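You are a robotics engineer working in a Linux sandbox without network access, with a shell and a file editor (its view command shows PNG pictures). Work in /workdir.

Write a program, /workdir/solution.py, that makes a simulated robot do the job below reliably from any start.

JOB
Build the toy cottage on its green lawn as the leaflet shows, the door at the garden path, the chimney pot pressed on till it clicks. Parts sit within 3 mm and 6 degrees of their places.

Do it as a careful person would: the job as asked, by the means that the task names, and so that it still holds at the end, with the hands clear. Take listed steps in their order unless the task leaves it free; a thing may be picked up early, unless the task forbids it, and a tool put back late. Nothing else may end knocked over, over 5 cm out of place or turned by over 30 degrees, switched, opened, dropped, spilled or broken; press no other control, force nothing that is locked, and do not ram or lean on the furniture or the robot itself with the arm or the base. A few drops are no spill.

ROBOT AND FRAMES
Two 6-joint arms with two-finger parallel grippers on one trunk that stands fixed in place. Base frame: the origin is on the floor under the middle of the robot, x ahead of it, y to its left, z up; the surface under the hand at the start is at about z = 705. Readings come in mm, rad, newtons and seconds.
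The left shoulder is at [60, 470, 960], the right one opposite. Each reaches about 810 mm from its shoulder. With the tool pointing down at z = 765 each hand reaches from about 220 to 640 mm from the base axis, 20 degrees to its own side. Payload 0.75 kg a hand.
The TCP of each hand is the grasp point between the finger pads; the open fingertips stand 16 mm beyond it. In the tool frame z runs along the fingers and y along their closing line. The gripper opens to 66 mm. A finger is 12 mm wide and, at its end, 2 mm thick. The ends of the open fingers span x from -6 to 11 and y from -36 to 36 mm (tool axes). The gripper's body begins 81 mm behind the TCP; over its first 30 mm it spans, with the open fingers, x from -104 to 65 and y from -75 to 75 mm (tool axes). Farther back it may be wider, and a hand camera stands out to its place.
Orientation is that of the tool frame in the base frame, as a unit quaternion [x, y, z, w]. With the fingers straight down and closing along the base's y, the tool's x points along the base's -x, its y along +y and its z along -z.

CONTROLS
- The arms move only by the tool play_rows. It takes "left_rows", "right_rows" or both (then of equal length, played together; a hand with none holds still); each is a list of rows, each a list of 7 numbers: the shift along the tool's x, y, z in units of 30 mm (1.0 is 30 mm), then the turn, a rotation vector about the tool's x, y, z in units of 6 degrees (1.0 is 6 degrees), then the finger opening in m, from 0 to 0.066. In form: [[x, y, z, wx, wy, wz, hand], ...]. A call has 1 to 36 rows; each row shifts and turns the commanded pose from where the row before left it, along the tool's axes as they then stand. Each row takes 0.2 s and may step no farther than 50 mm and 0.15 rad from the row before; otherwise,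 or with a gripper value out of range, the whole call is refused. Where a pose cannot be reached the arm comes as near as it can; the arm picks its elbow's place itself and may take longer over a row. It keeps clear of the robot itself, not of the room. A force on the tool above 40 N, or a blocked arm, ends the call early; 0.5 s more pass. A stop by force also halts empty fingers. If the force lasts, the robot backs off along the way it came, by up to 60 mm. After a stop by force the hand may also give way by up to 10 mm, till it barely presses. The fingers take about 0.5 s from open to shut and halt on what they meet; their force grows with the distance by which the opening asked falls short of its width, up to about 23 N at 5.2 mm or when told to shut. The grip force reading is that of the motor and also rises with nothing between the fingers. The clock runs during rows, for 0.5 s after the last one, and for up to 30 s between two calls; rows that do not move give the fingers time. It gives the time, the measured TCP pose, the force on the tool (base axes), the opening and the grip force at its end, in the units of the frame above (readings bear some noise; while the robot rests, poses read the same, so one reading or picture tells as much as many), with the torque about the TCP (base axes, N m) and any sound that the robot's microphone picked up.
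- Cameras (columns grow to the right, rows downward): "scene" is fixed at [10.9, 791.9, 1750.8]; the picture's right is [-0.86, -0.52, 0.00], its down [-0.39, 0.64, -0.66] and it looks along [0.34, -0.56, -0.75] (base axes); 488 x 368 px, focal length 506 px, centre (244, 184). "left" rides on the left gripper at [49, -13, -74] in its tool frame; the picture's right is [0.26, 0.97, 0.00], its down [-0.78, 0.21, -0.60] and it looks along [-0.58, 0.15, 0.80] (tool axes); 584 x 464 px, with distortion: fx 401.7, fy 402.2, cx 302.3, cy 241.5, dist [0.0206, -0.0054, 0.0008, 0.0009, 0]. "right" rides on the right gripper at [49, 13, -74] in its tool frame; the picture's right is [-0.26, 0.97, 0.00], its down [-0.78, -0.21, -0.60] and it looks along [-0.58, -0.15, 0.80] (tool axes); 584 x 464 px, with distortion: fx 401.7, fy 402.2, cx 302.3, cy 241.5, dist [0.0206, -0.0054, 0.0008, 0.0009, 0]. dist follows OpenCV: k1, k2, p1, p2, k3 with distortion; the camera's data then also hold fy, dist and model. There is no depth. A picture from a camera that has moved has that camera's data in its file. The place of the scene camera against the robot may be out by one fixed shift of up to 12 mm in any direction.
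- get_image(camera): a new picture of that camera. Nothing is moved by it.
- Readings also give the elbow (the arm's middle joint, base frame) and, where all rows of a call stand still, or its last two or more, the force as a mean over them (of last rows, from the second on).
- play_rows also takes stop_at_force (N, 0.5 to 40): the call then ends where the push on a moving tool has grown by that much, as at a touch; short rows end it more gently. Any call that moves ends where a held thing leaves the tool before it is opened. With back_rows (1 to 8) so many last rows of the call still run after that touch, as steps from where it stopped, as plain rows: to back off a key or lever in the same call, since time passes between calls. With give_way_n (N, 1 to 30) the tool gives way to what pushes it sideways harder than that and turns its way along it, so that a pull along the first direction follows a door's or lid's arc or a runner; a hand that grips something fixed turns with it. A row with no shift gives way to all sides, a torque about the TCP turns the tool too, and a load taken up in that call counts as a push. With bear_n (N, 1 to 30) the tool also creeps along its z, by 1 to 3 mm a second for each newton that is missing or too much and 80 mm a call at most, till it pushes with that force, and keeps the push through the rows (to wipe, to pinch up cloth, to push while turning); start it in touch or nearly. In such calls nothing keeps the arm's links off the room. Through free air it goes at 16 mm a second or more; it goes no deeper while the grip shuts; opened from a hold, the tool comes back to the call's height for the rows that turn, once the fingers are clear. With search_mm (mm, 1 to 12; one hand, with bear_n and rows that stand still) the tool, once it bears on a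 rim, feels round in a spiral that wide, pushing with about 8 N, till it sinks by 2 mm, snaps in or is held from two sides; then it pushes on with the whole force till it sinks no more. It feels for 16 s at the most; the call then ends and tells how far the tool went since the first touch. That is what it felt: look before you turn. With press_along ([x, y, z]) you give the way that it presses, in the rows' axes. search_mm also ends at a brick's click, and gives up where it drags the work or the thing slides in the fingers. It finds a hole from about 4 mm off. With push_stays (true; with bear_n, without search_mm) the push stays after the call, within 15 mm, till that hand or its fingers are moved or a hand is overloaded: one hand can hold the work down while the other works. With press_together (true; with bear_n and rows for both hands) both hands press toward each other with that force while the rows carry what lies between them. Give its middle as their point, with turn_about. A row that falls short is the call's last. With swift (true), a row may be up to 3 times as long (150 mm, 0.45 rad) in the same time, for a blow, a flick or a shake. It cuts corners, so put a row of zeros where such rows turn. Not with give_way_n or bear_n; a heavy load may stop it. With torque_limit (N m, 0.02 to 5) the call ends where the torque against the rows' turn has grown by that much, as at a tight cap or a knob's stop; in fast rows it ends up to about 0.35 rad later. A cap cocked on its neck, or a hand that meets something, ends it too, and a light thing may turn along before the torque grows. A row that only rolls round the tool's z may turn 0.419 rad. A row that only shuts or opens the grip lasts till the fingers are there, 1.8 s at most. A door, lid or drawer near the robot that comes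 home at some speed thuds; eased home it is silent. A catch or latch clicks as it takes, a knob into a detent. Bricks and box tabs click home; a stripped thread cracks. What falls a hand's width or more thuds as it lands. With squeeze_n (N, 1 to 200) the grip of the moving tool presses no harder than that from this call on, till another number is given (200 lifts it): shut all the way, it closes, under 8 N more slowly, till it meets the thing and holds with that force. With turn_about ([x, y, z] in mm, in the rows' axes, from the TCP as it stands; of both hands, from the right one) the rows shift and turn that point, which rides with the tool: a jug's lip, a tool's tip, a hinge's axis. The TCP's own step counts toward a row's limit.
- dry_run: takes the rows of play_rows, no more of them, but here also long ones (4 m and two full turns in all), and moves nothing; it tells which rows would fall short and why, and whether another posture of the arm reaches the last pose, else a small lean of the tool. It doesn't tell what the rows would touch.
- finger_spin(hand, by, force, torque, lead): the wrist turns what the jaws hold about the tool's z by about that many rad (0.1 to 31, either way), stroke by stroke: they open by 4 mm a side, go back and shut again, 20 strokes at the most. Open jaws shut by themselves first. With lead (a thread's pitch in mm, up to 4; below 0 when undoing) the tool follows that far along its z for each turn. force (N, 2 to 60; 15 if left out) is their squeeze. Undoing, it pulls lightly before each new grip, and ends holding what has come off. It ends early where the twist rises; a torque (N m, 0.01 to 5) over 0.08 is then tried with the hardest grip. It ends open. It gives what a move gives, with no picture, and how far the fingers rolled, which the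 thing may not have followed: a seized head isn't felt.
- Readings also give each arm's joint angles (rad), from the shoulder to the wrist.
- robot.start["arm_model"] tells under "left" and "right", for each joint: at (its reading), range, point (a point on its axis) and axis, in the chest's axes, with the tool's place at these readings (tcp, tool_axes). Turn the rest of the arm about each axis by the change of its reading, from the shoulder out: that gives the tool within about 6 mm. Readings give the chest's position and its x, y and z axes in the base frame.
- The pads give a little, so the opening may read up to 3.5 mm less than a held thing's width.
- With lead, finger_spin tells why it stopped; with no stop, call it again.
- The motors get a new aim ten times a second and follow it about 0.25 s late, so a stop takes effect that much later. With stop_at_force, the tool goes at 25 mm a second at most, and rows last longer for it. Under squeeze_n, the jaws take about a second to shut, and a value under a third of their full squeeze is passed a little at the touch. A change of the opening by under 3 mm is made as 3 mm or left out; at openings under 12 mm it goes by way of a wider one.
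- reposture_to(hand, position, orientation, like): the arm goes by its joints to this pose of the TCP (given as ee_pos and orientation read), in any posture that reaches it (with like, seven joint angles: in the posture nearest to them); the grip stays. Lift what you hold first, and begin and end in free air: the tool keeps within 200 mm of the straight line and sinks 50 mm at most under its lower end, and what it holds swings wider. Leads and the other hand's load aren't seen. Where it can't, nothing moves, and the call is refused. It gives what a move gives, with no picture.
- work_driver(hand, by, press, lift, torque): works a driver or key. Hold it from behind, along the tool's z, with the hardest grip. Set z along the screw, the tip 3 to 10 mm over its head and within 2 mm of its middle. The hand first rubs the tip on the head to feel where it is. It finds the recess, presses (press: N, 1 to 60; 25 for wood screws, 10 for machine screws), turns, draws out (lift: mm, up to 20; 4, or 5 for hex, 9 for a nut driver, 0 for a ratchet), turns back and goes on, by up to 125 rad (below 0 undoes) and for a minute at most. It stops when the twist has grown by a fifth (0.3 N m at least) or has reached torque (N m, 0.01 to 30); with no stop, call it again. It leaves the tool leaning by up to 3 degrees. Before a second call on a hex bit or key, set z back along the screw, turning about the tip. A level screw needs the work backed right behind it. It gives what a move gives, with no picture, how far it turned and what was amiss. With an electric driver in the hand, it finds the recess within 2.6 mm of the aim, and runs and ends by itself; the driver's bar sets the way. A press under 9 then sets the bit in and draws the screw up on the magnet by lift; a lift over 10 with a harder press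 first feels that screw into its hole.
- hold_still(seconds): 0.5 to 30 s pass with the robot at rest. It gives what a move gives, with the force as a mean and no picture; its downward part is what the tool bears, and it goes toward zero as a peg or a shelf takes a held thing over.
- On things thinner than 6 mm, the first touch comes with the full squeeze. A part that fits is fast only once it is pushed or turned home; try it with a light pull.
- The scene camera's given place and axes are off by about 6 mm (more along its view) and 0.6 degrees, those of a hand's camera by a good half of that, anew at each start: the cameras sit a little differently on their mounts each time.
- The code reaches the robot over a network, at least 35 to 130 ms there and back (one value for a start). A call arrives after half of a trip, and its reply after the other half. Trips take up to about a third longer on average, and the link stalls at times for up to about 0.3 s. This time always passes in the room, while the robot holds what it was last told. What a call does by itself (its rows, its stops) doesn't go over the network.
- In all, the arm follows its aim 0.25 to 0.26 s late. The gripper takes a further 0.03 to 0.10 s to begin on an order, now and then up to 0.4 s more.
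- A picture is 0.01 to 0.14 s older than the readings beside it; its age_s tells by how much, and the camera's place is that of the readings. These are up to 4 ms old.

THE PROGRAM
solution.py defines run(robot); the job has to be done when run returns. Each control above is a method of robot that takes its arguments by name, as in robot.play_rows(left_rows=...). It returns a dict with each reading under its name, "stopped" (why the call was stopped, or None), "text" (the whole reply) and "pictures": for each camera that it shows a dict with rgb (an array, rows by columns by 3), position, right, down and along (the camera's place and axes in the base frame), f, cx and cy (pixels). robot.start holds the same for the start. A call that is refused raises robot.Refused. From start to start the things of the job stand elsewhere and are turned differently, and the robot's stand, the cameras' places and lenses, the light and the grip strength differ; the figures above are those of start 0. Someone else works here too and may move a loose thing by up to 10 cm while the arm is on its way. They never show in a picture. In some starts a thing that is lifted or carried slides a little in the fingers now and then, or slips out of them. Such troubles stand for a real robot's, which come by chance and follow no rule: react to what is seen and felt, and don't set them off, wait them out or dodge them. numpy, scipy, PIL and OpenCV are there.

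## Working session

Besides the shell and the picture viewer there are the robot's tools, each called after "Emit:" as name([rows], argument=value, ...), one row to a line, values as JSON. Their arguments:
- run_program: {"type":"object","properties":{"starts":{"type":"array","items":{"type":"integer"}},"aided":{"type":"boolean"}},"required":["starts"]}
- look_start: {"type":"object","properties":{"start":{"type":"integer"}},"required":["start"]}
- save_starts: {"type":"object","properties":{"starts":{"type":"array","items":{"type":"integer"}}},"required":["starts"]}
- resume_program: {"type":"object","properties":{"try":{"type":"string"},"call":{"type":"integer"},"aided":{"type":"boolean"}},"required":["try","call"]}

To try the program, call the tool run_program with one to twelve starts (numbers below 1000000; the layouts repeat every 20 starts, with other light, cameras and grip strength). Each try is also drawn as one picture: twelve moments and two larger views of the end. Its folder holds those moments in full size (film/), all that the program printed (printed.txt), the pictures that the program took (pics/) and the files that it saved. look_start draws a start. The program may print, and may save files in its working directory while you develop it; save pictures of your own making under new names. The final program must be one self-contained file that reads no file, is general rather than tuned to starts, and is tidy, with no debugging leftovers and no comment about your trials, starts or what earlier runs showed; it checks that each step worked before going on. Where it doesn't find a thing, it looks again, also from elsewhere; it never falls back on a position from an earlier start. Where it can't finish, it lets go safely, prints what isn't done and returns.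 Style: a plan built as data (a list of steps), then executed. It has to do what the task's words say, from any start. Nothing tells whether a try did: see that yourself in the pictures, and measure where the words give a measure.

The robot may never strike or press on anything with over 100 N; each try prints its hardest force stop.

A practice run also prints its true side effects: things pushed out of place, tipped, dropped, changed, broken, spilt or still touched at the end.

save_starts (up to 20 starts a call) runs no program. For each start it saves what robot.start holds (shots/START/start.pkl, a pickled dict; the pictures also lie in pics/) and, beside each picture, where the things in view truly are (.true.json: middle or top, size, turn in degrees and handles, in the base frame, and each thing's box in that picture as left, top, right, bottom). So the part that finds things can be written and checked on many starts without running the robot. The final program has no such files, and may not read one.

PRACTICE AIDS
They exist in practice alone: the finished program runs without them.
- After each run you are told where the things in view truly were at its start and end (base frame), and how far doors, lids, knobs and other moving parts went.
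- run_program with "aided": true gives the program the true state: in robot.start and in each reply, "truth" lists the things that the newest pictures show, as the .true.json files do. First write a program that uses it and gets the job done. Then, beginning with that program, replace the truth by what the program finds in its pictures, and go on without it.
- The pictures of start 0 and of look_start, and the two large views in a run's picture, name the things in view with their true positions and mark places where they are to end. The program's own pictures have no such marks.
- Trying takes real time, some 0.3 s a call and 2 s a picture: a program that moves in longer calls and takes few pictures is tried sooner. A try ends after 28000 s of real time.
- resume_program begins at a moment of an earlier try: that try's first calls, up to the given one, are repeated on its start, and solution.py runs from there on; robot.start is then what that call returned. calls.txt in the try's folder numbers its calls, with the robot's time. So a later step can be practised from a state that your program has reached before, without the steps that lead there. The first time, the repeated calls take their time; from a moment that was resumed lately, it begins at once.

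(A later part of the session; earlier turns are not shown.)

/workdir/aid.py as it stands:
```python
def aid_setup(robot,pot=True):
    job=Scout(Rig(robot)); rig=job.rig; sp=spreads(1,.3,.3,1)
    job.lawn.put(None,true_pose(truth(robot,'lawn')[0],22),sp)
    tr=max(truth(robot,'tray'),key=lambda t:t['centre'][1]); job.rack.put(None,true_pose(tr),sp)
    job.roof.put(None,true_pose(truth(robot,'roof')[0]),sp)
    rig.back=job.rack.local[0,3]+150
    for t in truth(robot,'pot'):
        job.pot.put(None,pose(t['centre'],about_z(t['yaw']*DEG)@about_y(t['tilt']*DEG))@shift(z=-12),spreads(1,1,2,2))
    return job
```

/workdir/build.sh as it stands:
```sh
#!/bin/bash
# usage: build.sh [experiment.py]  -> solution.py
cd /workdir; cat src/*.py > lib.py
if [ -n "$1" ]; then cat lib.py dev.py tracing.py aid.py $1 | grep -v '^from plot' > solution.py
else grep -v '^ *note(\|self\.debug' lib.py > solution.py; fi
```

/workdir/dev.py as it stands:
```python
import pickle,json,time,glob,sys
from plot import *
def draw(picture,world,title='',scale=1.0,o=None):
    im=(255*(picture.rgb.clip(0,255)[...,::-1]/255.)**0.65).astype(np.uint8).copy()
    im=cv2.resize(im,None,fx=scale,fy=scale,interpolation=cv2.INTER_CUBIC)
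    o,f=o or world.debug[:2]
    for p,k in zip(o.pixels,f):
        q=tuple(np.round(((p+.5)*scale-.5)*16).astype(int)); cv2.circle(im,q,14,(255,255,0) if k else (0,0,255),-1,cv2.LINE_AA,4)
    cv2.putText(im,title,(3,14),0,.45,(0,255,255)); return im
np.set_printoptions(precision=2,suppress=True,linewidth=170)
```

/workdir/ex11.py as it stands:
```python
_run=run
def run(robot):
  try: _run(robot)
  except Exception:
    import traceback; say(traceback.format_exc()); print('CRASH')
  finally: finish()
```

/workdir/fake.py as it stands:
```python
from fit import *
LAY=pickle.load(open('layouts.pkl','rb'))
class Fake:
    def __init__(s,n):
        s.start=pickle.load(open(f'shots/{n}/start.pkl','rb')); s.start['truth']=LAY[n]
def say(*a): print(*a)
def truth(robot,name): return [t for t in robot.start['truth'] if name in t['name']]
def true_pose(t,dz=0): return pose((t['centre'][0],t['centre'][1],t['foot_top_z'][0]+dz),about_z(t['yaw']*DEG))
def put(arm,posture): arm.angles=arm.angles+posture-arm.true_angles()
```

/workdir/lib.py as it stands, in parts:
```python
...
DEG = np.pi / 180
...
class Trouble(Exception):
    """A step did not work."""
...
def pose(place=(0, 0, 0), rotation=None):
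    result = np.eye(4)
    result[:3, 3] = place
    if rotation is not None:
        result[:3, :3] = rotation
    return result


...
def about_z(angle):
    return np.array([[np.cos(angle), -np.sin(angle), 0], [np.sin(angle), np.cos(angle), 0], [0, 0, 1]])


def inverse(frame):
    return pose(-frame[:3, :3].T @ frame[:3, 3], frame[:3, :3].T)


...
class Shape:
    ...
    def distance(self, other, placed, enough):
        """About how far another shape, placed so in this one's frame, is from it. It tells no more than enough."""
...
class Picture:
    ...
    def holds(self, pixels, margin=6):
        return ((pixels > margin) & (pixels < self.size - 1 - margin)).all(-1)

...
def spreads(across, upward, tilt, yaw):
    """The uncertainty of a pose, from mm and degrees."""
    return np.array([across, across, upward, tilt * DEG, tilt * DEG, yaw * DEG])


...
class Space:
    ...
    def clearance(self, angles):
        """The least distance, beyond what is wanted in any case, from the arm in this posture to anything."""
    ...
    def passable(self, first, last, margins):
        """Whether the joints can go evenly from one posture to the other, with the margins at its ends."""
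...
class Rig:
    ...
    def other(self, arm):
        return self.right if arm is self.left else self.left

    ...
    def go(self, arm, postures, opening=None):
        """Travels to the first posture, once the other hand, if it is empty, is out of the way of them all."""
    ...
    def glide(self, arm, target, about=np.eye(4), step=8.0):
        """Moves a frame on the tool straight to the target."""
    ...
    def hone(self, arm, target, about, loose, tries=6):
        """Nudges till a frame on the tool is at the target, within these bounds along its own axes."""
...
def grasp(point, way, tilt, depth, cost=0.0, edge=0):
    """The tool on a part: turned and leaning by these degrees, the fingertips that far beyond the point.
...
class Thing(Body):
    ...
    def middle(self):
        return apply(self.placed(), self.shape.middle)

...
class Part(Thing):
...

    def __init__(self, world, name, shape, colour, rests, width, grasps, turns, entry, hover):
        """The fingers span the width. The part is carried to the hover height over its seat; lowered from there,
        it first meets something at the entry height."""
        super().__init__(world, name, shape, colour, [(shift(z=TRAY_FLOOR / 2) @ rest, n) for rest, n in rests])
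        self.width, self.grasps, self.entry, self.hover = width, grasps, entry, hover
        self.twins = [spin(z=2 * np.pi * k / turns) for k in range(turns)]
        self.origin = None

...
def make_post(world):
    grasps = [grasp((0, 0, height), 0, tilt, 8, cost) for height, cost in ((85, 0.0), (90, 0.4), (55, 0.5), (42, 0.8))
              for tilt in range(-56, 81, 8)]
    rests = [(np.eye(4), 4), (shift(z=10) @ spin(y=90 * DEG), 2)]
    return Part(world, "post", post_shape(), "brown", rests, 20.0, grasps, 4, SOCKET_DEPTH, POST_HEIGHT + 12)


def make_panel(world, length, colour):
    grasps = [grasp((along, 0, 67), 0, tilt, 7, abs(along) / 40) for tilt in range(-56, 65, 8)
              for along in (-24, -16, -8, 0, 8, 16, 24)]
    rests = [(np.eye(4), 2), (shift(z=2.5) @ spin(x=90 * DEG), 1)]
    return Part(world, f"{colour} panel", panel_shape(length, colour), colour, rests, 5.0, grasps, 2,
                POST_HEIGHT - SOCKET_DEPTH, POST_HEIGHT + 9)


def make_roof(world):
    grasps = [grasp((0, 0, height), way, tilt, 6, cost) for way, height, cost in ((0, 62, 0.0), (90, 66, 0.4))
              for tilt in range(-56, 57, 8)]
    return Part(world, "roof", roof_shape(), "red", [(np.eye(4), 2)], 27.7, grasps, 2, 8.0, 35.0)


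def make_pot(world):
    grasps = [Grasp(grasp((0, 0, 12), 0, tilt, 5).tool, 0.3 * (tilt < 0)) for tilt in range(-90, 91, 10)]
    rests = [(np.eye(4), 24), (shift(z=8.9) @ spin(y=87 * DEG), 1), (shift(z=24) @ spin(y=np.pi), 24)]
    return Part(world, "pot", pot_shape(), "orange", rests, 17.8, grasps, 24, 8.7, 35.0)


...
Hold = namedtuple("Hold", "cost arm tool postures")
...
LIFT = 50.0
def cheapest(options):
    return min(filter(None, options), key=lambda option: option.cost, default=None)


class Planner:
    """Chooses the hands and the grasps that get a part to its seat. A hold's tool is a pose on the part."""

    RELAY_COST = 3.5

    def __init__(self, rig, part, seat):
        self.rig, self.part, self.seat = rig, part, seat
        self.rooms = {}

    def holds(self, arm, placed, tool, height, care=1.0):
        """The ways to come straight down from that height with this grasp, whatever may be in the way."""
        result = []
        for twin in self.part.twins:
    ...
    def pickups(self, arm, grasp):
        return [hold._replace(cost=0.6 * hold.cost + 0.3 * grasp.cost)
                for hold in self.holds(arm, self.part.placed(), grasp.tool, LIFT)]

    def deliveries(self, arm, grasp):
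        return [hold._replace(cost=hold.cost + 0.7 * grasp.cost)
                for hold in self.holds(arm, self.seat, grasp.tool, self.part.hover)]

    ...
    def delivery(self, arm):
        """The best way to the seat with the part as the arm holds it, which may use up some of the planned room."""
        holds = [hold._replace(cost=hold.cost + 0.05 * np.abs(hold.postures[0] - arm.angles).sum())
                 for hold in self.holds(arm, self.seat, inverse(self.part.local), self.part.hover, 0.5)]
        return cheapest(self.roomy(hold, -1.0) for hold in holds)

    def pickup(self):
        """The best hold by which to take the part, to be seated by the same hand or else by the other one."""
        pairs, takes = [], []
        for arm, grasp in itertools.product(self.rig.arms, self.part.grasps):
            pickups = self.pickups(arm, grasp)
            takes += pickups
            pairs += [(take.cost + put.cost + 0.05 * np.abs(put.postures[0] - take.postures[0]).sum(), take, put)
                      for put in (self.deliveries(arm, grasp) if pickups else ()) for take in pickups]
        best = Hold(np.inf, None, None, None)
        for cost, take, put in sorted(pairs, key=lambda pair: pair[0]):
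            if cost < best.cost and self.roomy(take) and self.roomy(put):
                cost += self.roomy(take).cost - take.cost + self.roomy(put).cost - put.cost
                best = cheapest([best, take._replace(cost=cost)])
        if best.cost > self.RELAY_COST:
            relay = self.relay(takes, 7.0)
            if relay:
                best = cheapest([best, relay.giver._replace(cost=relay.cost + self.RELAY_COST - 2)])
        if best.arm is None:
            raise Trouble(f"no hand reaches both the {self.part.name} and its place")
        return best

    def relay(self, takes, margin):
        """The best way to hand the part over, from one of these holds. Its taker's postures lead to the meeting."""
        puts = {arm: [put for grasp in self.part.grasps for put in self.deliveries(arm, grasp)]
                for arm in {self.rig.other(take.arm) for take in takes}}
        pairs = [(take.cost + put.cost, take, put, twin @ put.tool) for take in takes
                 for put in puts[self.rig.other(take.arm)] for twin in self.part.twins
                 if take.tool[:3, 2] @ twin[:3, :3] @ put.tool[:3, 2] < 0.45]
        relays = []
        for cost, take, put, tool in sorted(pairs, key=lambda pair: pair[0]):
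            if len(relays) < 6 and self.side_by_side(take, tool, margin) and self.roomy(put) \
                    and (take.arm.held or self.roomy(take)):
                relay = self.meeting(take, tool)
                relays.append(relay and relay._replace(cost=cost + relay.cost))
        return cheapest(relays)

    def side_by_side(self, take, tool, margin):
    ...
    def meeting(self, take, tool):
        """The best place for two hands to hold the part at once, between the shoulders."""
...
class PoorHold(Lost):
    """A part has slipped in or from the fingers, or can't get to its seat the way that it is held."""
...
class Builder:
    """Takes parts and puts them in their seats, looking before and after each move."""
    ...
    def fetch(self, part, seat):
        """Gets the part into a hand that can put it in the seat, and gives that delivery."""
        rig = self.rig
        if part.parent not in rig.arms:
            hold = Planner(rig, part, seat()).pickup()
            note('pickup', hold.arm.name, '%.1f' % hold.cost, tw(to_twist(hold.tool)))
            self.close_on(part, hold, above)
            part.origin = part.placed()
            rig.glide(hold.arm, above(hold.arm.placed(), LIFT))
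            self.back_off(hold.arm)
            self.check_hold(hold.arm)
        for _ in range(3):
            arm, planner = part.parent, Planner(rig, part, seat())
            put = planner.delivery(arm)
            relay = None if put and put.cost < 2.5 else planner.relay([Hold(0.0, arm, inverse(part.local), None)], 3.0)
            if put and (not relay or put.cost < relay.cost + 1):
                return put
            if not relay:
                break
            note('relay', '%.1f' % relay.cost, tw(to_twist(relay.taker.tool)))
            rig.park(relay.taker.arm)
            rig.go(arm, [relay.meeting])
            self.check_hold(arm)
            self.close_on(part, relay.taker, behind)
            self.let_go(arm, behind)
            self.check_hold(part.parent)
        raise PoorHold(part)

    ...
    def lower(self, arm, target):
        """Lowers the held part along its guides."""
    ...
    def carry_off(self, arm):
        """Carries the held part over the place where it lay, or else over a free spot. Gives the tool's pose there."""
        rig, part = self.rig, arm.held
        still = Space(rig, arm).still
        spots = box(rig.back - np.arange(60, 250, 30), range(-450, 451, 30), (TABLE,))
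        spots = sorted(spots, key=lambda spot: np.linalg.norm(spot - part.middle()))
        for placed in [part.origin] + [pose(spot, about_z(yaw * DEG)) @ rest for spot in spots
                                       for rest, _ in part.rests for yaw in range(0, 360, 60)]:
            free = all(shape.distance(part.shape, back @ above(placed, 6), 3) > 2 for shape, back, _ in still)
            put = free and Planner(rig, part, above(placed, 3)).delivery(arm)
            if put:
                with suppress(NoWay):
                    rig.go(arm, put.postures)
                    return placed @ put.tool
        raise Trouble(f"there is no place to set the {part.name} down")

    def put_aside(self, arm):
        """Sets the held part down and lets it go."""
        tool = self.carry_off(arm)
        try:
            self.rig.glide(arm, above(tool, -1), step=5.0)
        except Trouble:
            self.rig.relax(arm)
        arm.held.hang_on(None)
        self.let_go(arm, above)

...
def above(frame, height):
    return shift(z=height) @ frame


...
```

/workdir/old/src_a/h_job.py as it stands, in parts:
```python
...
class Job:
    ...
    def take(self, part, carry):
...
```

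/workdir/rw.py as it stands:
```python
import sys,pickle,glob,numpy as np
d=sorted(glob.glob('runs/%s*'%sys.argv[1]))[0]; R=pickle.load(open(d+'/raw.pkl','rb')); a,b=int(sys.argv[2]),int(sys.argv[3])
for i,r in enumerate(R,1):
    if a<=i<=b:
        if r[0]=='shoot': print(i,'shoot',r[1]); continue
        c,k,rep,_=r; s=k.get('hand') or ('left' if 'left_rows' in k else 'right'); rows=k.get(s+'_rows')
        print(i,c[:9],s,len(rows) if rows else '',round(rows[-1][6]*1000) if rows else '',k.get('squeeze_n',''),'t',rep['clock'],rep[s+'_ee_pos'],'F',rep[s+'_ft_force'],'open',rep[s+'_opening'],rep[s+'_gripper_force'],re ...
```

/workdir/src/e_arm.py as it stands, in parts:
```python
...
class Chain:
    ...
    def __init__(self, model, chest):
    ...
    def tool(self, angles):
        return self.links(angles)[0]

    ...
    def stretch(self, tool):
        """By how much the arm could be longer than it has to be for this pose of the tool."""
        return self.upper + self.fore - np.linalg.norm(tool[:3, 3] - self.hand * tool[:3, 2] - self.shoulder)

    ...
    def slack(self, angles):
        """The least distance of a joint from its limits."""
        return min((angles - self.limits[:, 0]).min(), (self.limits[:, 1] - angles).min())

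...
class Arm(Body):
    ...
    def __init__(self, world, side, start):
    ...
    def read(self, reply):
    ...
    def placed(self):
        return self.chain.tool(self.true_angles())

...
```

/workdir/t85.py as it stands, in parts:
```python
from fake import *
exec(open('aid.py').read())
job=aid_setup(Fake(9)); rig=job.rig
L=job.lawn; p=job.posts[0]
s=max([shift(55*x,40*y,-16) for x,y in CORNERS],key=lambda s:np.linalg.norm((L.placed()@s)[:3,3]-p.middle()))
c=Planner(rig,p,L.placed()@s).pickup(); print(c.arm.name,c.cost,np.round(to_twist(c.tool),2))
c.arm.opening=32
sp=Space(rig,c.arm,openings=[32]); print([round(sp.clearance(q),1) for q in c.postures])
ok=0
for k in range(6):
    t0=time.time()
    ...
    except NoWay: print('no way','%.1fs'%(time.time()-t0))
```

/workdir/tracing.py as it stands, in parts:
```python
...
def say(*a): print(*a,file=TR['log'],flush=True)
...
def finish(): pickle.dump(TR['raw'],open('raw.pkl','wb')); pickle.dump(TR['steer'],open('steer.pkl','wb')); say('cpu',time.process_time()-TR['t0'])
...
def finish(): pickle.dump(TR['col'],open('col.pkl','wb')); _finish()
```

```bash
cd /workdir && cat > ed.py <<'E'
import glob
def sub(a,b):
    hits=[f for f in glob.glob('/workdir/src/*.py') if a in open(f).read()]
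    assert len(hits)==1 and open(hits[0]).read().count(a)==1,(hits,a)
    s=open(hits[0]).read(); open(hits[0],'w').write(s.replace(a,b))
E
python3 - <<'E'
from ed import sub
sub('''            if chain.slack(between) < 0.05 or self.clearance(between) < 18 \\
                    or not self.passable(start, between, (margin, 18)):''','''            if chain.slack(between) < 0.05 or chain.stretch(chain.tool(between)) < 30 or self.clearance(between) < 18 \\
                    or not self.passable(start, between, (margin, 18)):''')
sub('''        return [hold._replace(cost=0.6 * hold.cost + 0.3 * grasp.cost)
                for hold in self.holds(arm, self.part.placed(), grasp.tool, LIFT)]''','''        height = LIFT + max(0.0, self.part.shape.high[2] - 15 - grasp.tool[2, 3])
        return [hold._replace(cost=0.6 * hold.cost + 0.3 * grasp.cost)
                for hold in self.holds(arm, self.part.placed(), grasp.tool, height)]''')
sub('    RELAY_COST = 3.5\n','    RELAY_COST = 0.8\n')
sub('''        if best.cost > self.RELAY_COST:
            relay = self.relay(takes, 7.0)
            if relay:
                best = cheapest([best, relay.giver._replace(cost=relay.cost + self.RELAY_COST - 2)])
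        if best.arm is None:
            raise Trouble(f"no hand reaches both the {self.part.name} and its place")
        return best

    def relay(self, takes, margin):
        """The best way to hand the part over, from one of these holds. Its taker's postures lead to the meeting."""
        puts = {arm: [put for grasp in self.part.grasps for put in self.deliveries(arm, grasp)]
                for arm in {self.rig.other(take.arm) for take in takes}}
        pairs = [(take.cost + put.cost, take, put, twin @ put.tool) for take in takes
                 for put in puts[self.rig.other(take.arm)] for twin in self.part.twins
                 if take.tool[:3, 2] @ twin[:3, :3] @ put.tool[:3, 2] < 0.45]
''','''        relay = self.relay(takes, 7.0, best.cost)
        if relay:
            return relay.giver._replace(cost=relay.cost)
        if best.arm is None:
            raise Trouble(f"no hand reaches both the {self.part.name} and its place")
        return best

    def relay(self, takes, margin, limit):
        """The best way to hand the part over from one of these holds, if it costs less than the limit."""
        takes = [take for take in takes if take.cost + self.RELAY_COST < limit]
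        puts = {arm: [put for grasp in self.part.grasps for put in self.deliveries(arm, grasp)]
                for arm in {self.rig.other(take.arm) for take in takes}}
        pairs = [(take.cost + put.cost + self.RELAY_COST, take, put, twin @ put.tool) for take in takes
                 for put in puts[self.rig.other(take.arm)] if take.cost + put.cost + self.RELAY_COST < limit
                 for twin in self.part.twins if take.tool[:3, 2] @ twin[:3, :3] @ put.tool[:3, 2] < 0.45]
''')
sub('''                relays.append(relay and relay._replace(cost=cost + relay.cost))
        return cheapest(relays)
''','''                relays.append(relay and relay._replace(cost=cost + relay.cost))
        return cheapest(relay for relay in relays if relay and relay.cost < limit)
''')
sub('''            relay = None if put and put.cost < 2.5 else planner.relay([Hold(0.0, arm, inverse(part.local), None)], 3.0)
            if put and (not relay or put.cost < relay.cost + 1):
                return put
            if not relay:
                break
''','''            relay = planner.relay([Hold(0.0, arm, inverse(part.local), None)], 3.0, put.cost if put else np.inf)
            if put and not relay:
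                return put
            if not relay:
                break
''')
E
./build.sh ex11.py; (python3 t80.py 0 1 2 3 4 5 6 7 8 9 > /tmp/a.txt &  python3 t80.py 10 11 12 13 14 15 16 17 18 19 > /tmp/b.txt; wait); cat /tmp/a.txt /tmp/b.txt; python3 t85.py
```

```text
 0 [441.  -9.] l48/1.9>24 s85|l24/0.7 s29   |l15/0.5 s26   |l 0/0.0 s35   |l48/1.9>24 s38|l48/1.9>15 s69|l 7/0.2 s34   |l15/0.4 s45   |r15/0.3 s43   |r50/0.6 s66   
 1 [355.  84.] l 0/0.2 s34   |l 0/0.1 s62   |l 0/0.1 s158  |l 0/0.1 s115  |l 0/0.2 s73   |l 0/0.3 s49   |l 0/0.1 s139  |l 0/0.2 s111  |r24/0.7 s34   |r50/1.1 s60 9s
 2 [418.  55.] l24/0.6 s40   |l 7/0.2 s42   |l 0/0.1 s99   |l 0/0.1 s47   |l 7/0.2 s37   |l15/0.6 s28   |l 0/0.1 s75   |l 0/0.2 s56   |r24/1.1 s24   |r50/1.3 s47 12s
 3 [401. 100.] l 7/0.2 s36   |l 0/0.1 s83   |l 0/0.1 s59   |l 0/0.0 s131  |l 0/0.1 s44   |l 0/0.2 s52   |l 0/0.1 s96   |l 0/0.1 s113  |r32/1.2 s35   |r50/0.8 s51   
 4 [346. -18.] l15/0.7 s25   |l24/0.7 s46   |l 0/0.1 s74   |l 0/0.1 s57   |l 7/0.3 s50   |l48/1.9>24 s148|l 0/0.1 s71   |l 7/0.3 s35   |r 0/0.1 s53   |r50/0.6 s62   
 5 [352.  27.] l15/0.4 s33   |l 0/0.2 s39   |l 0/0.1 s51   |l 0/0.1 s113  |l 0/0.2 s79   |l 7/0.3 s40   |l 0/0.2 s84   |l 7/0.3 s44   |r 7/0.3 s34   |r70/0.7 s96   
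 6 [421.  34.] l24/0.6 s40   |l15/0.5 s30   |l 0/0.1 s50   |l 0/0.1 s77   |l 7/0.3 s54   |l48/1.8>24 s43|l 0/0.1 s71   |l 7/0.3 s37   |r24/1.1 s50   |r50/0.5 s71   
 7 [441. 143.] l 7/0.2 s37   |l 0/0.1 s82   |l 0/0.1 s62   |l 0/0.0 s133  |l 0/0.1 s113  |l 0/0.2 s51   |l 0/0.1 s99   |l 0/0.2 s45   |l40/2.2 s138  |r50/0.6 s36   
 8 [484.  81.] l32/0.9 s37   |l 7/0.2 s48   |l 0/0.1 s72   |l15/0.3 s39   |l 0/0.2 s29   |l32/1.7 s22   |l 0/0.1 s50   |l15/0.4 s35   |r48/2.7 s35   |r50/0.5 s37   
 9 [520.  -3.] l48/2.6>32 s29|l40/1.8 s27   |l15/0.3 s46   |l32/0.9 s42   |l40/2.2 s24   |l48/1.9>24 s39|l24/1.0 s22   |l24/0.8 s27   |r32/1.3 s31   |r80/0.8 s149  
10 [439. 127.] l 0/0.2 s52   |l 7/0.2 s41   |l 0/0.1 s124  |l 0/0.1 s75   |l 0/0.2 s36   |l 0/0.2 s89   |l 0/0.1 s44   |l 0/0.1 s105  |r56/3.3 s30   |r50/0.5 s36   
11 [314. -53.] r32/1.0 s72   |l15/0.4 s33   |l 0/0.1 s67   |l 7/0.1 s44   |l15/0.6 s28   |l48/1.8>24 s173|l 0/0.2 s44   |l 7/0.3 s54   |r 0/0.2 s91   |r59/0.5 s61   
12 [473.  45.] l32/1.2 s26   |l15/0.3 s40   |l15/0.3 s40   |l 0/0.0 s50   |l 7/0.2 s44   |l24/0.7 s34   |l 7/0.2 s50   |l32/1.8 s20   |r32/0.9 s35   |r80/0.8 s135  
13 [444. -18.] r40/1.5 s71   |l24/0.5 s40   |l 7/0.1 s55   |l24/0.7 s27   |l15/0.3 s35   |l32/2.1 s16   |l15/0.3 s48   |l48/1.9>24 s78|r15/0.4 s35   
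14 [353. -23.] l24/0.7 s32   |l24/0.6 s59   |l 0/0.1 s73   |l 0/0.1 s44   |l15/0.4 s55   |l48/1.9>24 s146|l 0/0.1 s60   |l 7/0.3 s48   |r 0/0.2 s53   |r50/0.5 s40   
15 [443.  81.] l24/0.6 s37   |l 7/0.2 s48   |l 0/0.1 s99   |l 0/0.1 s42   |l 7/0.2 s34   |l15/0.4 s38   |l 0/0.1 s73   |l 0/0.2 s62   |r40/2.0 s32   |r80/1.3>0 s34 11s
16 [422.  45.] l24/0.7 s28   |l 7/0.2 s53   |l 7/0.2 s40   |l 0/0.1 s86   |l15/0.4 s32   |l15/0.5 s36   |l 0/0.1 s56   |l 0/0.2 s53   |r24/1.1 s30   |r59/1.6 s68 20s
17 [498.  21.] l40/1.8 s27   |l24/0.7 s28   |l 7/0.2 s46   |l24/0.5 s46   |l24/0.6 s32   |l15/0.4 s38   |l32/1.2 s32   |l48/2.0>24 s36|r32/0.9 s34   |r50/0.5 s39   
18 [343.  46.] l 0/0.2 s33   |l 7/0.2 s39   |l 0/0.1 s131  |l 0/0.1 s103  |l 0/0.2 s82   |l 7/0.3 s34   |l 0/0.1 s121  |l 0/0.2 s55   |r15/0.3 s44   |r29/0.2 s50   
19 [417.  46.] l24/0.7 s32   |l 7/0.2 s38   |l 0/0.1 s39   |l 0/0.1 s92   |l 7/0.4 s29   |l24/0.6 s41   |l 0/0.1 s68   |l 0/0.2 s52   |r24/0.6 s34   
left 2.6482055974791874 [-0.   -8.76 44.23 -1.73 -1.73 -0.77]
[np.float64(21.3), np.float64(4.8), np.float64(5.7)]
1 0.0s
1 0.0s
1 0.0s
1 0.0s
1 0.0s
1 0.0s
```

```bash
cd /workdir && cat ex16.py ex14.py ex11.py
```

```text
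_close=Builder.close_on
SEEN=[]
def close_on(self,part,hold,backed):
    _close(self,part,hold,backed)
    if part not in SEEN:
        SEEN.append(part); n=len(SEEN); h={2:10,3:32,6:8,7:20,10:35}.get(n)
        if h:
            arm=hold.arm; rig=self.rig; part.origin=part.placed()
            rig.glide(arm,above(arm.placed(),h)); rig.grip(arm,part.width+10); say('DROP',part.name,h)
            rig.glide(arm,above(arm.placed(),35)); rig.grip(arm,0)
Builder.close_on=close_on
_run=run
def run(robot):
  try: _run(robot)
  except Exception:
    import traceback; say(traceback.format_exc()); print('CRASH')
  finally: finish()
_close=Builder.close_on
ONCE=[1]
def close_on(self,part,hold,backed):
    _close(self,part,hold,backed)
    if part.name=='roof' and ONCE:
        ONCE.pop(); arm=hold.arm; rig=self.rig
        rig.grip(arm,40); t=above(arm.placed(),19 if hold.tool[2,3]<69 else 18.5); rig.glide(arm,t); rig.hone(arm,t,np.eye(4),spreads(.7,.7,1,1),4); rig.grip(arm,0); say('PEG',arm.opening)
Builder.close_on=close_on
_run=run
def run(robot):
  try: _run(robot)
  except Exception:
    import traceback; say(traceback.format_exc()); print('CRASH')
  finally: finish()
_run=run
def run(robot):
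  try: _run(robot)
  except Exception:
    import traceback; say(traceback.format_exc()); print('CRASH')
  finally: finish()
```

```bash
cd /workdir && python3 - <<'E'
from ed import sub
sub('''    def __init__(self, world, name, shape, colour, rests, width, grasps, turns, entry, hover):
        """The fingers span the width. The part is carried to the hover height over its seat; lowered from there,
        it first meets something at the entry height."""''','''    def __init__(self, world, name, shape, colour, rests, width, grasps, handover, turns, entry, hover):
        """The fingers span the width; to hand the part over costs so much. It is carried to the hover height
        over its seat; lowered from there, it first meets something at the entry height."""''')
sub('self.width, self.grasps, self.entry, self.hover = width, grasps, entry, hover','self.width, self.grasps, self.handover, self.entry, self.hover = width, grasps, handover, entry, hover')
sub('"brown", rests, 20.0, grasps, 4,','"brown", rests, 20.0, grasps, 1.2, 4,')
sub('colour, rests, 5.0, grasps, 2,','colour, rests, 5.0, grasps, 0.8, 2,')
sub('27.7, grasps, 2,','27.7, grasps, 4.0, 2,')
sub('17.8, grasps, 24,','17.8, grasps, 4.0, 24,')
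sub('    RELAY_COST = 0.8\n\n','')
sub('''        takes = [take for take in takes if take.cost + self.RELAY_COST < limit]
''','''        takes = [take._replace(cost=take.cost + self.part.handover) for take in takes
                 if take.cost + self.part.handover < limit]
''')
sub('''        pairs = [(take.cost + put.cost + self.RELAY_COST, take, put, twin @ put.tool) for take in takes
                 for put in puts[self.rig.other(take.arm)] if take.cost + put.cost + self.RELAY_COST < limit
''','''        pairs = [(take.cost + put.cost, take, put, twin @ put.tool) for take in takes
                 for put in puts[self.rig.other(take.arm)] if take.cost + put.cost < limit
''')
sub('''            part.origin = part.placed()
''','''            part.origin = part.placed() if part.origin is None else part.origin
''')
sub('''        """Carries the held part over the place where it lay, or else over a free spot. Gives the tool's pose there."""''','''        """Carries the held part over the place where it first lay, or else over a free spot, and gives that pose."""''')
sub('''        spots = sorted(spots, key=lambda spot: np.linalg.norm(spot - part.middle()))
        for placed in [part.origin] + [pose(spot, about_z(yaw * DEG)) @ rest for spot in spots
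                                       for rest, _ in part.rests for yaw in range(0, 360, 60)]:
            free = all(shape.distance(part.shape, back @ above(placed, 6), 3) > 2 for shape, back, _ in still)
            put = free and Planner(rig, part, above(placed, 3)).delivery(arm)
            if put:
                with suppress(NoWay):
                    rig.go(arm, put.postures)
                    return placed @ put.tool
''','''        places = (pose(spot, about_z(yaw * DEG)) @ rest
                  for spot in sorted(spots, key=lambda spot: np.linalg.norm(spot - part.middle()))
                  for rest, _ in part.rests for yaw in range(0, 360, 60))
        free = (placed for placed in places
                if all(shape.distance(part.shape, back @ above(placed, 6), 3) > 2 for shape, back, _ in still))
        for placed in itertools.chain([part.origin], free):
            put = Planner(rig, part, above(placed, 3)).delivery(arm)
            if put:
                with suppress(NoWay):
                    rig.go(arm, put.postures)
                    return placed @ put.tool @ part.local
''')
sub('''        tool = self.carry_off(arm)
        try:
            self.rig.glide(arm, above(tool, -1), step=5.0)
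''','''        placed = self.carry_off(arm)
        try:
            self.rig.glide(arm, above(placed, 24), arm.held.local)
            self.rig.hone(arm, above(placed, 20), arm.held.local, spreads(0.5, 2.0, 0.7, 0.7))
            self.lower(arm, above(placed, -1))
''')
E
cat > ex17.py <<'E'
_check=Builder.check_entry
SEEN=[]
def check_entry(self,arm,seat,height,aside):
    part=arm.held
    if part not in SEEN:
        SEEN.append(part)
        if len(SEEN) in (2,5,6,8,9,10):
            say('FORCED',part.name); raise PoorHold(part)
    _check(self,arm,seat,height,aside)
Builder.check_entry=check_entry
_run=run
def run(robot):
  try: _run(robot)
  except Exception:
    import traceback; say(traceback.format_exc()); print('CRASH')
  finally: finish()
E
./build.sh ex17.py; (python3 t80.py 0 1 2 9 13 > /tmp/a.txt &  python3 t80.py 15 16 12 8 > /tmp/b.txt; wait); cat /tmp/a.txt /tmp/b.txt
```

```text
 0 [441.  -9.] l48/2.3>24 s85|l24/0.7 s29   |l15/0.5 s26   |l 0/0.0 s35   |l48/1.9>24 s38|l48/1.9>15 s69|l 7/0.2 s34   |l15/0.4 s45   |r15/0.3 s43   |r50/0.6 s66   
 1 [355.  84.] l 0/0.2 s34   |l 0/0.1 s62   |l 0/0.1 s158  |l 0/0.1 s115  |l 0/0.2 s73   |l 0/0.3 s49   |l 0/0.1 s139  |l 0/0.2 s111  |r24/0.7 s34   |r50/1.1 s60   
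 2 [418.  55.] l24/0.6 s40   |l 7/0.2 s42   |l 0/0.1 s99   |l 0/0.1 s47   |l 7/0.2 s37   |l15/0.6 s28   |l 0/0.1 s75   |l 0/0.2 s56   |r24/1.1 s24   |r50/1.3 s47   
 9 [520.  -3.] l48/3.0>32 s29|l40/1.8 s27   |l15/0.3 s46   |l32/0.9 s42   |l40/2.2 s24   |l48/1.9>24 s39|l24/1.0 s22   |l24/0.8 s27   |r32/1.3 s31   |r80/0.8 s149  
13 [444. -18.] r40/1.5 s71   |l24/0.5 s40   |l 7/0.1 s55   |l24/0.7 s27   |l15/0.3 s35   |l32/2.1 s16   |l15/0.3 s48   |l48/1.9>24 s78|r15/0.4 s35   
15 [443.  81.] l24/0.6 s37   |l 7/0.2 s48   |l 0/0.1 s99   |l 0/0.1 s42   |l 7/0.2 s34   |l15/0.4 s38   |l 0/0.1 s73   |l 0/0.2 s62   |r40/2.0 s32   |r80/1.3 s137  
16 [422.  45.] l24/0.7 s28   |l 7/0.2 s53   |l 7/0.2 s40   |l 0/0.1 s86   |l15/0.4 s32   |l15/0.5 s36   |l 0/0.1 s56   |l 0/0.2 s53   |r24/1.1 s30   |r59/1.6 s68   
12 [473.  45.] l32/1.2 s26   |l15/0.3 s40   |l15/0.3 s40   |l 0/0.0 s50   |l 7/0.2 s44   |l24/0.7 s34   |l 7/0.2 s50   |l32/1.8 s20   |r32/0.9 s35   |r80/0.8 s135  
 8 [484.  81.] l32/0.9 s37   |l 7/0.2 s48   |l 0/0.1 s72   |l15/0.3 s39   |l 0/0.2 s29   |l32/1.7 s22   |l 0/0.1 s50   |l15/0.4 s35   |r48/2.7 s35   |r50/0.5 s37   
```

Emit:
run_program(starts=[113,100,129], aided=true)

```text
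start 113: the program ran to its end; ended at 904 s after 842 calls; force stops 0; side effects: none; picture: runs/037_start113/film.png
truly, at the start (base frame, mm): cottage lawn middle [444.0, -18.0, 716.0], turned 2.0 degrees; grooved corner post middle [360.0, 148.0, 760.0], turned -91.0 degrees; grooved corner post middle [412.0, 147.0, 760.0], turned -91.0 degrees; grooved corner post middle [464.0, 146.0, 760.0], turned -91.0 degrees; grooved corner post middle [516.0, 145.0, 760.0], turned -91.0 degrees; cottage blue window panel middle [468.0, 286.0, 748.0], turned -91.0 degrees; cottage short side panel middle [360.0, 288.0, 748.0], turned -91.0 degrees; cottage short side panel middle [522.0, 285.0, 748.0], turned -91.0 degrees; cottage yellow door panel middle [414.0, 287.0, 748.0], turned -91.0 degrees; cottage roof middle [384.0, -239.0, 752.0], turned 104.0 degrees; chimney pot middle [378.0, -483.0, 714.0], turned 116.0 degrees; wooden play tray middle [440.0, 242.0, 716.0], turned -91.0 degrees; wooden play tray middle [424.0, -279.0, 712.0], turned -91.0 degrees
truly, at the end (base frame, mm): cottage lawn middle [444.0, -18.0, 716.0], turned 1.0 degrees; grooved corner post middle [388.0, 21.0, 761.0], turned -89.0 degrees; grooved corner post middle [498.0, 24.0, 761.0], turned -88.0 degrees; cottage blue window panel middle [442.0, 22.0, 764.0], turned -179.0 degrees; cottage roof middle [443.0, -17.0, 843.0], turned -179.0 degrees; chimney pot middle [443.0, -17.0, 888.0], turned -139.0 degrees; wooden play tray middle [424.0, -279.0, 712.0], turned -91.0 degrees; wooden play tray middle [439.0, 241.0, 716.0], turned -91.0 degrees; middle birch drawer middle [431.0, -428.0, 591.0], slid to 0.0 (shut 0.0, open 304.0); green hexagon block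 middle [658.0, -449.0, 724.0], turned -39.0 degrees; blue cylinder block middle [658.0, -343.0, 724.0], turned -73.0 degrees; yellow triangle block middle [685.0, -393.0, 724.0], turned -56.0 degrees
truly, parts that move: middle birch drawer slides from 0 (shut) to 304 (open) mm: 0 at the start, 0 to 0 on the way, 0 at the end; left birch drawer slides from 0 (shut) to 304 (open) mm: 0 at the start, 0 to 0 on the way, 0 at the end; top grey drawer slides from 0 (shut) to 296 (open) mm: 0 at the start, 0 to 0 on the way, 0 at the end
post: the post is not held as it has to be
blue panel: the blue panel is not held as it has to be
white panel: the white panel is not held as it has to be
yellow panel: the left arm finds no free way
yellow panel: the yellow panel is not held as it has to be
roof: the roof is not held as it has to be
pot: the pot is not held as it has to be
The cottage is built.

start 100: the program ran to its end; ended at 919 s after 838 calls; force stops 0; side effects: none; picture: runs/037_start100/film.png
truly, at the start (base frame, mm): cottage lawn middle [441.0, -9.0, 716.0], turned -101.0 degrees; grooved corner post middle [355.0, 195.0, 760.0], turned -91.0 degrees; grooved corner post middle [407.0, 194.0, 760.0], turned -91.0 degrees; grooved corner post middle [459.0, 193.0, 760.0], turned -91.0 degrees; grooved corner post middle [511.0, 192.0, 760.0], turned -91.0 degrees; cottage blue window panel middle [463.0, 333.0, 748.0], turned -91.0 degrees; cottage short side panel middle [355.0, 335.0, 748.0], turned -91.0 degrees; cottage short side panel middle [517.0, 332.0, 748.0], turned -91.0 degrees; cottage yellow door panel middle [409.0, 334.0, 748.0], turned -91.0 degrees; cottage roof middle [459.0, -287.0, 752.0], turned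 -74.0 degrees; chimney pot middle [421.0, -431.0, 720.0], turned -79.0 degrees; wooden play tray middle [435.0, 289.0, 716.0], turned -91.0 degrees; leaflet middle [729.0, 148.0, 838.0], turned -90.0 degrees; left birch drawer middle [431.0, -6.0, 591.0], slid to 0.0 (shut 0.0, open 304.0); top grey drawer middle [424.0, 436.0, 567.0], slid to 0.0 (shut 0.0, open 296.0); wooden play tray middle [440.0, -313.0, 712.0], turned -88.0 degrees
truly, at the end (base frame, mm): cottage lawn middle [441.0, -9.0, 716.0], turned -101.0 degrees; grooved corner post middle [392.0, -56.0, 760.0], turned -11.0 degrees; grooved corner post middle [412.0, 52.0, 761.0], turned -101.0 degrees; cottage yellow door panel middle [402.0, -1.0, 764.0], turned -101.0 degrees; cottage roof middle [441.0, -8.0, 843.0], turned -100.0 degrees; chimney pot middle [441.0, -8.0, 888.0], turned -90.0 degrees; wooden play tray middle [440.0, -313.0, 712.0], turned -88.0 degrees; wooden play tray middle [434.0, 289.0, 716.0], turned -91.0 degrees; green hexagon block middle [658.0, -449.0, 724.0], turned -39.0 degrees; blue cylinder block middle [658.0, -343.0, 724.0], turned -73.0 degrees; middle birch drawer middle [431.0, -428.0, 591.0], slid to 0.0 (shut 0.0, open 304.0); yellow triangle block middle [685.0, -393.0, 724.0], turned -56.0 degrees; glockenspiel mallet middle [562.0, -620.0, 713.0], turned -90.0 degrees; blue stacking ring middle [635.0, -220.0, 714.0], turned -90.0 degrees
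truly, parts that move: left birch drawer slides from 0 (shut) to 304 (open) mm: 0 at the start, 0 to 0 on the way, 0 at the end; top grey drawer slides from 0 (shut) to 296 (open) mm: 0 at the start, 0 to 0 on the way, 0 at the end; middle birch drawer slides from 0 (shut) to 304 (open) mm: 0 at the start, 0 to 0 on the way, 0 at the end
post: the post is not held as it has to be
blue panel: the blue panel is not held as it has to be
white panel: the white panel is not held as it has to be
yellow panel: the yellow panel is not held as it has to be
roof: the roof is not held as it has to be
pot: the pot is not held as it has to be
The cottage is built.

start 129: the program ran to its end; ended at 219 s after 170 calls; force stops 0; side effects: none; picture: runs/037_start129/film.png
truly, at the start (base frame, mm): cottage lawn middle [520.0, -3.0, 716.0], turned -77.0 degrees; grooved corner post middle [417.0, 200.0, 760.0], turned -86.0 degrees; grooved corner post middle [469.0, 203.0, 760.0], turned -86.0 degrees; grooved corner post middle [521.0, 207.0, 760.0], turned -86.0 degrees; grooved corner post middle [573.0, 210.0, 760.0], turned -86.0 degrees; cottage blue window panel middle [513.0, 347.0, 748.0], turned -86.0 degrees; cottage short side panel middle [405.0, 340.0, 748.0], turned -86.0 degrees; cottage short side panel middle [566.0, 350.0, 748.0], turned -86.0 degrees; cottage yellow door panel middle [459.0, 343.0, 748.0], turned -86.0 degrees; cottage roof middle [438.0, -252.0, 752.0], turned 12.0 degrees; chimney pot middle [436.0, -489.0, 715.0], turned -118.0 degrees; wooden play tray middle [489.0, 300.0, 716.0], turned -86.0 degrees; wooden play tray middle [473.0, -297.0, 712.0], turned -87.0 degrees; left birch drawer middle [481.0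, -6.0, 591.0], slid to 0.0 (shut 0.0, open 304.0); leaflet middle [805.0, 140.0, 838.0], turned -95.0 degrees
truly, at the end (base frame, mm): cottage lawn middle [520.0, -3.0, 716.0], turned -77.0 degrees; grooved corner post middle [571.0, -48.0, 760.0], turned 103.0 degrees; grooved corner post middle [490.0, 129.0, 715.0], turned -32.0 degrees; grooved corner post middle [522.0, 207.0, 760.0], turned -86.0 degrees; grooved corner post middle [574.0, 211.0, 760.0], turned -86.0 degrees; cottage blue window panel middle [513.0, 347.0, 748.0], turned -86.0 degrees; cottage short side panel middle [406.0, 340.0, 748.0], turned -86.0 degrees; cottage short side panel middle [567.0, 351.0, 748.0], turned -86.0 degrees; cottage yellow door panel middle [459.0, 343.0, 748.0], turned -86.0 degrees; cottage roof middle [438.0, -252.0, 752.0], turned 12.0 degrees; chimney pot middle [436.0, -489.0, 715.0], turned -118.0 degrees; wooden play tray middle [473.0, -297.0, 712.0], turned -87.0 degrees; wooden play tray middle [489.0, 300.0, 716.0], turned -86.0 degrees; middle birch drawer middle [481.0, -428.0, 591.0], slid to 0.0 (shut 0.0, open 304.0)
truly, parts that move: left birch drawer slides from 0 (shut) to 304 (open) mm: 0 at the start, 0 to 0 on the way, 0 at the end; middle birch drawer slides from 0 (shut) to 304 (open) mm: 0 at the start, 0 to 0 on the way, 0 at the end; top grey drawer slides from 0 (shut) to 296 (open) mm: 0 at the start, 0 to 0 on the way, 0 at the end
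post: the post is not held as it has to be
post: no hand reaches both the post and its place
post: no hand reaches both the post and its place
post: no hand reaches both the post and its place
post: no hand reaches both the post and its place
post: no hand reaches both the post and its place
post: no hand reaches both the post and its place
Gave up: no hand reaches both the post and its place.
Not done: stand post 2 in a socket; stand post 3 in a socket; stand post 4 in a socket; slide in the back wall; slide in one side wall; slide in the other side wall; slide in the door at the path; set the roof on; find the chimney pot; set the pot on the chimney; press the pot on till it clicks; check the cottage
```

```bash
cd /workdir && awk '/stand post 2/{f=1} f' runs/037_start129/trace.txt | cut -c1-200 | head -50; python3 rw.py 037_start129 135 170
```

```text
===== stand post 2 in a socket
pickup left 1.8 [ -8.36   0.    88.43 169.14  -0.    61.56]
  match d035 call 81 left lawn 0.22/26 post 0.90/48 post 0.64/10 post 1.00/10 white panel 0.62/10 yellow panel 0.82/16 finger 0.96/79 finger 1.00/76
  match d036 call 81 left post 0.88/48 post 0.64/10 post 1.00/10 white panel 0.62/10 yellow panel 0.87/15 finger 0.96/79 finger 1.00/76
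  match d037 call 83 left lawn 0.08/12 post 0.81/61 post 0.81/30 post 1.00/9 white panel 0.79/4 yellow panel 1.00/14 finger 0.99/79 finger 1.00/76
  match d038 call 83 left post 0.80/60 post 0.81/30 post 1.00/9 white panel 0.79/4 yellow panel 1.00/14 finger 0.99/79 finger 1.00/76
gripped 19.2 [ 0.2  -0.14  0.77  0.01  0.02  0.12]
  match d039 call 87 left lawn 0.14/25 post 0.84/74 post 0.80/24 post 1.00/12 white panel 0.67/11 yellow panel 0.94/17 finger 0.98/59 finger 0.94/67
  match d040 call 87 left post 0.84/74 post 0.80/24 post 1.00/12 white panel 0.67/11 yellow panel 0.94/17 finger 0.98/59 finger 0.94/67
put left 0.8 [ -8.67   0.08  86.98 169.    -0.06  61.38]
vantage [-0.37  0.81  1.21 -0.49  1.24  1.53]
  match d041 call 92 left lawn 0.99/92 post 1.00/13 post 0.77/73 roof 0.99/73 finger 0.97/59 finger 0.96/67
  match d042 call 93 right lawn 0.93/163 post 0.99/59 post 0.85/61 post 0.92/45 post 0.77/45 white panel 0.69/11 yellow panel 1.00/3 white panel 0.00/10 roof 1.00/32 finger 0.96/72 finger 1.00/71
  match d043 call 93 right lawn 0.93/163 post 0.99/59 post 0.85/61 post 0.92/45 post 0.79/45 white panel 0.69/11 yellow panel 0.67/3 roof 1.00/32 finger 0.96/72 finger 1.00/71
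  match d044 call 95 left lawn 1.00/153 post 1.00/21 post 0.71/73 roof 1.00/38 finger 1.00/58 finger 0.96/68
  match d045 call 96 right lawn 0.92/130 post 0.99/59 post 0.96/103 post 0.91/42 post 0.80/46 white panel 1.00/2 white panel 0.10/10 roof 1.00/32 finger 0.96/72 finger 1.00/71
  match d046 call 96 right lawn 0.91/130 post 0.99/59 post 0.96/103 post 0.91/42 post 0.80/46 white panel 1.00/2 roof 1.00/32 finger 0.96/72 finger 1.00/71
align 0 [1.73 0.76 5.93 0.34 0.45 0.02]
  match d047 call 98 left lawn 1.00/156 post 0.95/19 post 0.76/73 roof 1.00/36 finger 1.00/59 finger 0.96/68
  match d048 call 99 right lawn 0.92/130 post 0.97/59 post 0.97/101 post 0.95/35 post 0.73/46 yellow panel 0.23/4 white panel 0.10/10 roof 1.00/31 finger 0.96/72 finger 0.99/71
  match d049 call 99 right lawn 0.91/130 post 0.97/59 post 0.98/101 post 0.93/35 post 0.73/46 yellow panel 0.46/4 roof 1.00/31 finger 0.96/72 finger 0.99/71
align 1 [0.48 0.53 0.55 0.34 0.17 0.14]
ease [ 3.28  0.84  2.07  0.23 -0.51  0.57] [ 8.4 -7.1  3. ]
FORCED post
TROUBLE the post is not held as it has to be
lower [ 6.14  5.77 18.76  0.98 -1.43  0.68] [-4.2  2.  21.2]
lower [ 6.69  6.55 18.59  1.12 -1.48  0.65] [-17.    5.7  23.5]
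feel [ 7.41  7.44 18.46  1.5  -1.6   0.24] [-10.7   4.2  22. ]
feel [ 7.41  6.69 18.27  1.09 -1.69  0.76] [ 1.8 -1.5 21.6]
feel [ 8.62  6.28 18.19  1.36 -1.64  0.48] [ 3.9 -1.5 23.6]
feel [ 8.02  6.27 16.85  1.37 -1.19  0.03] [-1.6 -1.3 27.7]
feel [ 9.29  6.24 16.62  1.39 -1.58  0.57] [ 6.  -4.7 26.5]
feel [10.42  8.   16.2   1.13 -1.59  0.93] [-18.6   1.7  26. ]
feel [ 9.64  6.94 15.35  1.27 -1.55  0.49] [ 7.1 -7.7 25.2]
feel [ 6.42  2.78 12.75  0.89 -0.42 -0.24] [-3.5 -2.6 27.4]
feel [ 7.86  4.   12.25  0.91 -0.47 -0.37] [-18.6   0.   24.9]
feel [ 8.25  2.46 11.65  0.66 -0.6  -0.33] [-1.  -8.3 25.7]
feel [ 8.17  2.65 11.57  0.72 -0.62 -0.29] [ 0.5 -7.  27.8]
feel [ 4.69  2.43 10.34  0.73 -0.58 -0.09] [-7.5 -2.8 26.8]
  match d050 call 164 left lawn 0.97/103 post 1.00/18 post 0.96/22 white panel 0.76/28 yellow panel 1.00/24 blue panel 0.92/38 white panel 1.00/30 finger 0.76/65 finger 0.93/75
  match d051 call 164 left post 0.65/68 finger 0.76/65 finger 0.93/75
   spot post 0.49 [493. 128. 717.] [0.98 0.2  0.  ] 99 0.65/68
  match d052 call 164 left post 0.67/68 finger 0.76/65 finger 0.93/75
   spot post 0.45 [493. 128. 717.] [0.98 0.2  0.  ] 92 0.67/68
  match d053 call 164 left post 0.21/20 finger 0.76/65 finger 0.93/75
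   spot post 0.42 [496. 144. 757.] [0. 0. 1.] 23 0.21/20
  match d054 call 164 left post 0.26/25 finger 0.76/65 finger 0.93/75
   spot post 0.39 [495. 140. 757.] [-0.01 -0.    1.  ] 51 0.26/25
  match d055 call 166 left lawn 1.00/46 post 0.69/28 post 0.75/11 finger 1.00/65 finger 1.00/75
  match d056 call 166 left post 0.90/109 finger 1.00/65 finger 1.00/75
135 play_rows left 3 0  t 173.1 [471.3, 215.4, 812.6] F [-12.7, 6.1, 10.0] open 19.2 29.4  
136 play_rows left 3 0  t 174.4 [469.7, 210.2, 813.6] F [-3.0, 1.8, -7.7] open 19.2 29.5  
137 play_rows left 2 0  t 175.4 [472.5, 212.3, 814.8] F [0.3, -0.2, -7.0] open 19.2 30.1  
138 play_rows left 3 0  t 176.7 [472.5, 211.2, 812.0] F [-12.4, 5.3, 10.6] open 19.2 30.3  
139 play_rows left 3 0  t 177.9 [472.9, 209.9, 811.5] F [3.5, -0.3, 11.3] open 19.2 30.0  
140 play_rows left 2 0  t 178.9 [472.9, 209.9, 811.5] F [1.1, -1.8, 14.8] open 19.2 30.0  
141 play_rows left 2 0  t 180.0 [472.9, 209.6, 811.5] F [-1.3, -1.5, 16.3] open 19.2 30.3  
142 play_rows left 2 0  t 181.0 [473.1, 209.5, 811.4] F [3.2, -2.0, 19.4] open 19.2 30.2  
143 play_rows left 3 0  t 182.3 [473.2, 209.2, 811.3] F [-0.1, -1.7, 22.9] open 19.2 30.4  
144 play_rows left 3 0  t 183.5 [473.3, 206.6, 810.6] F [-15.9, 2.4, 24.9] open 19.4 30.6  
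145 play_rows left 3 0  t 184.8 [473.5, 205.5, 810.1] F [-3.5, -2.6, 27.4] open 19.4 30.5  
146 play_rows left 3 0  t 186.0 [474.7, 204.3, 809.7] F [-18.6, 0.0, 24.9] open 19.6 31.3  
147 play_rows left 3 0  t 187.3 [473.6, 204.0, 809.0] F [-1.0, -8.3, 25.7] open 19.4 30.2  
148 play_rows left 3 0  t 188.5 [473.6, 204.2, 809.0] F [0.5, -7.0, 27.8] open 19.4 30.1  
149 play_rows left 3 0  t 189.8 [472.3, 215.9, 810.6] F [12.7, -8.9, -3.8] open 19.2 29.7  
150 play_rows left 3 0  t 191.0 [472.9, 214.4, 810.2] F [-11.6, 3.8, 15.1] open 19.2 30.4  
151 play_rows left 3 0  t 192.2 [471.9, 213.1, 810.0] F [8.1, -0.8, -6.1] open 19.2 29.9  
152 play_rows left 2 0  t 193.3 [471.9, 213.1, 810.2] F [7.9, -1.3, -6.5] open 19.2 29.7  
153 play_rows left 3 0  t 194.5 [472.6, 210.0, 809.3] F [-11.3, 3.4, 14.5] open 19.2 30.4  
154 play_rows left 3 0  t 195.8 [472.9, 209.4, 809.0] F [-2.4, -1.0, 17.7] open 19.2 29.9  
155 play_rows left 2 0  t 196.9 [472.9, 209.5, 809.0] F [-5.6, -1.1, 21.1] open 19.2 30.1  
156 play_rows left 2 0  t 197.9 [473.0, 208.1, 808.4] F [-5.1, -2.0, 23.4] open 19.2 29.8  
157 play_rows left 2 0  t 199.0 [473.1, 207.6, 807.9] F [3.6, -5.4, 24.3] open 19.2 30.8  
158 play_rows left 3 0  t 200.2 [473.2, 207.5, 807.8] F [-7.5, -2.8, 26.8] open 19.4 30.7  
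159 reposture left    t 201.1 [473.2, 207.4, 807.6] F [-2.0, -1.9, 4.0] open 19.2 29.7  
160 play_rows left 3 30 200 t 202.6 [473.8, 210.0, 806.5] F [3.8, -0.7, 2.0] open 30.2 0.1  
161 play_rows left 8 30  t 204.8 [471.8, 212.8, 848.3] F [-1.6, 0.1, -9.5] open 30.2 0.1  
162 reposture left    t 206.2 [475.1, 197.0, 1028.6] F [-1.7, 1.0, -8.7] open 30.2 0.1  
163 play_rows left 3 66 200 t 207.8 [475.3, 196.8, 1029.7] F [0.2, 0.5, -7.2] open 65.9 0.0  
164 shoot left
165 reposture left    t 210.2 [485.1, 130.3, 800.6] F [-13.8, 9.0, 3.5] open 65.9 0.0  
166 shoot left
167 reposture left    t 216.3 [335.5, 404.7, 1007.7] F [12.5, -4.7, 2.5] open 65.9 0.0  
168 reposture right    t 218.5 [342.5, -401.8, 1010.7] F [10.8, 4.0, 0.8] open 65.7 0.0  
```

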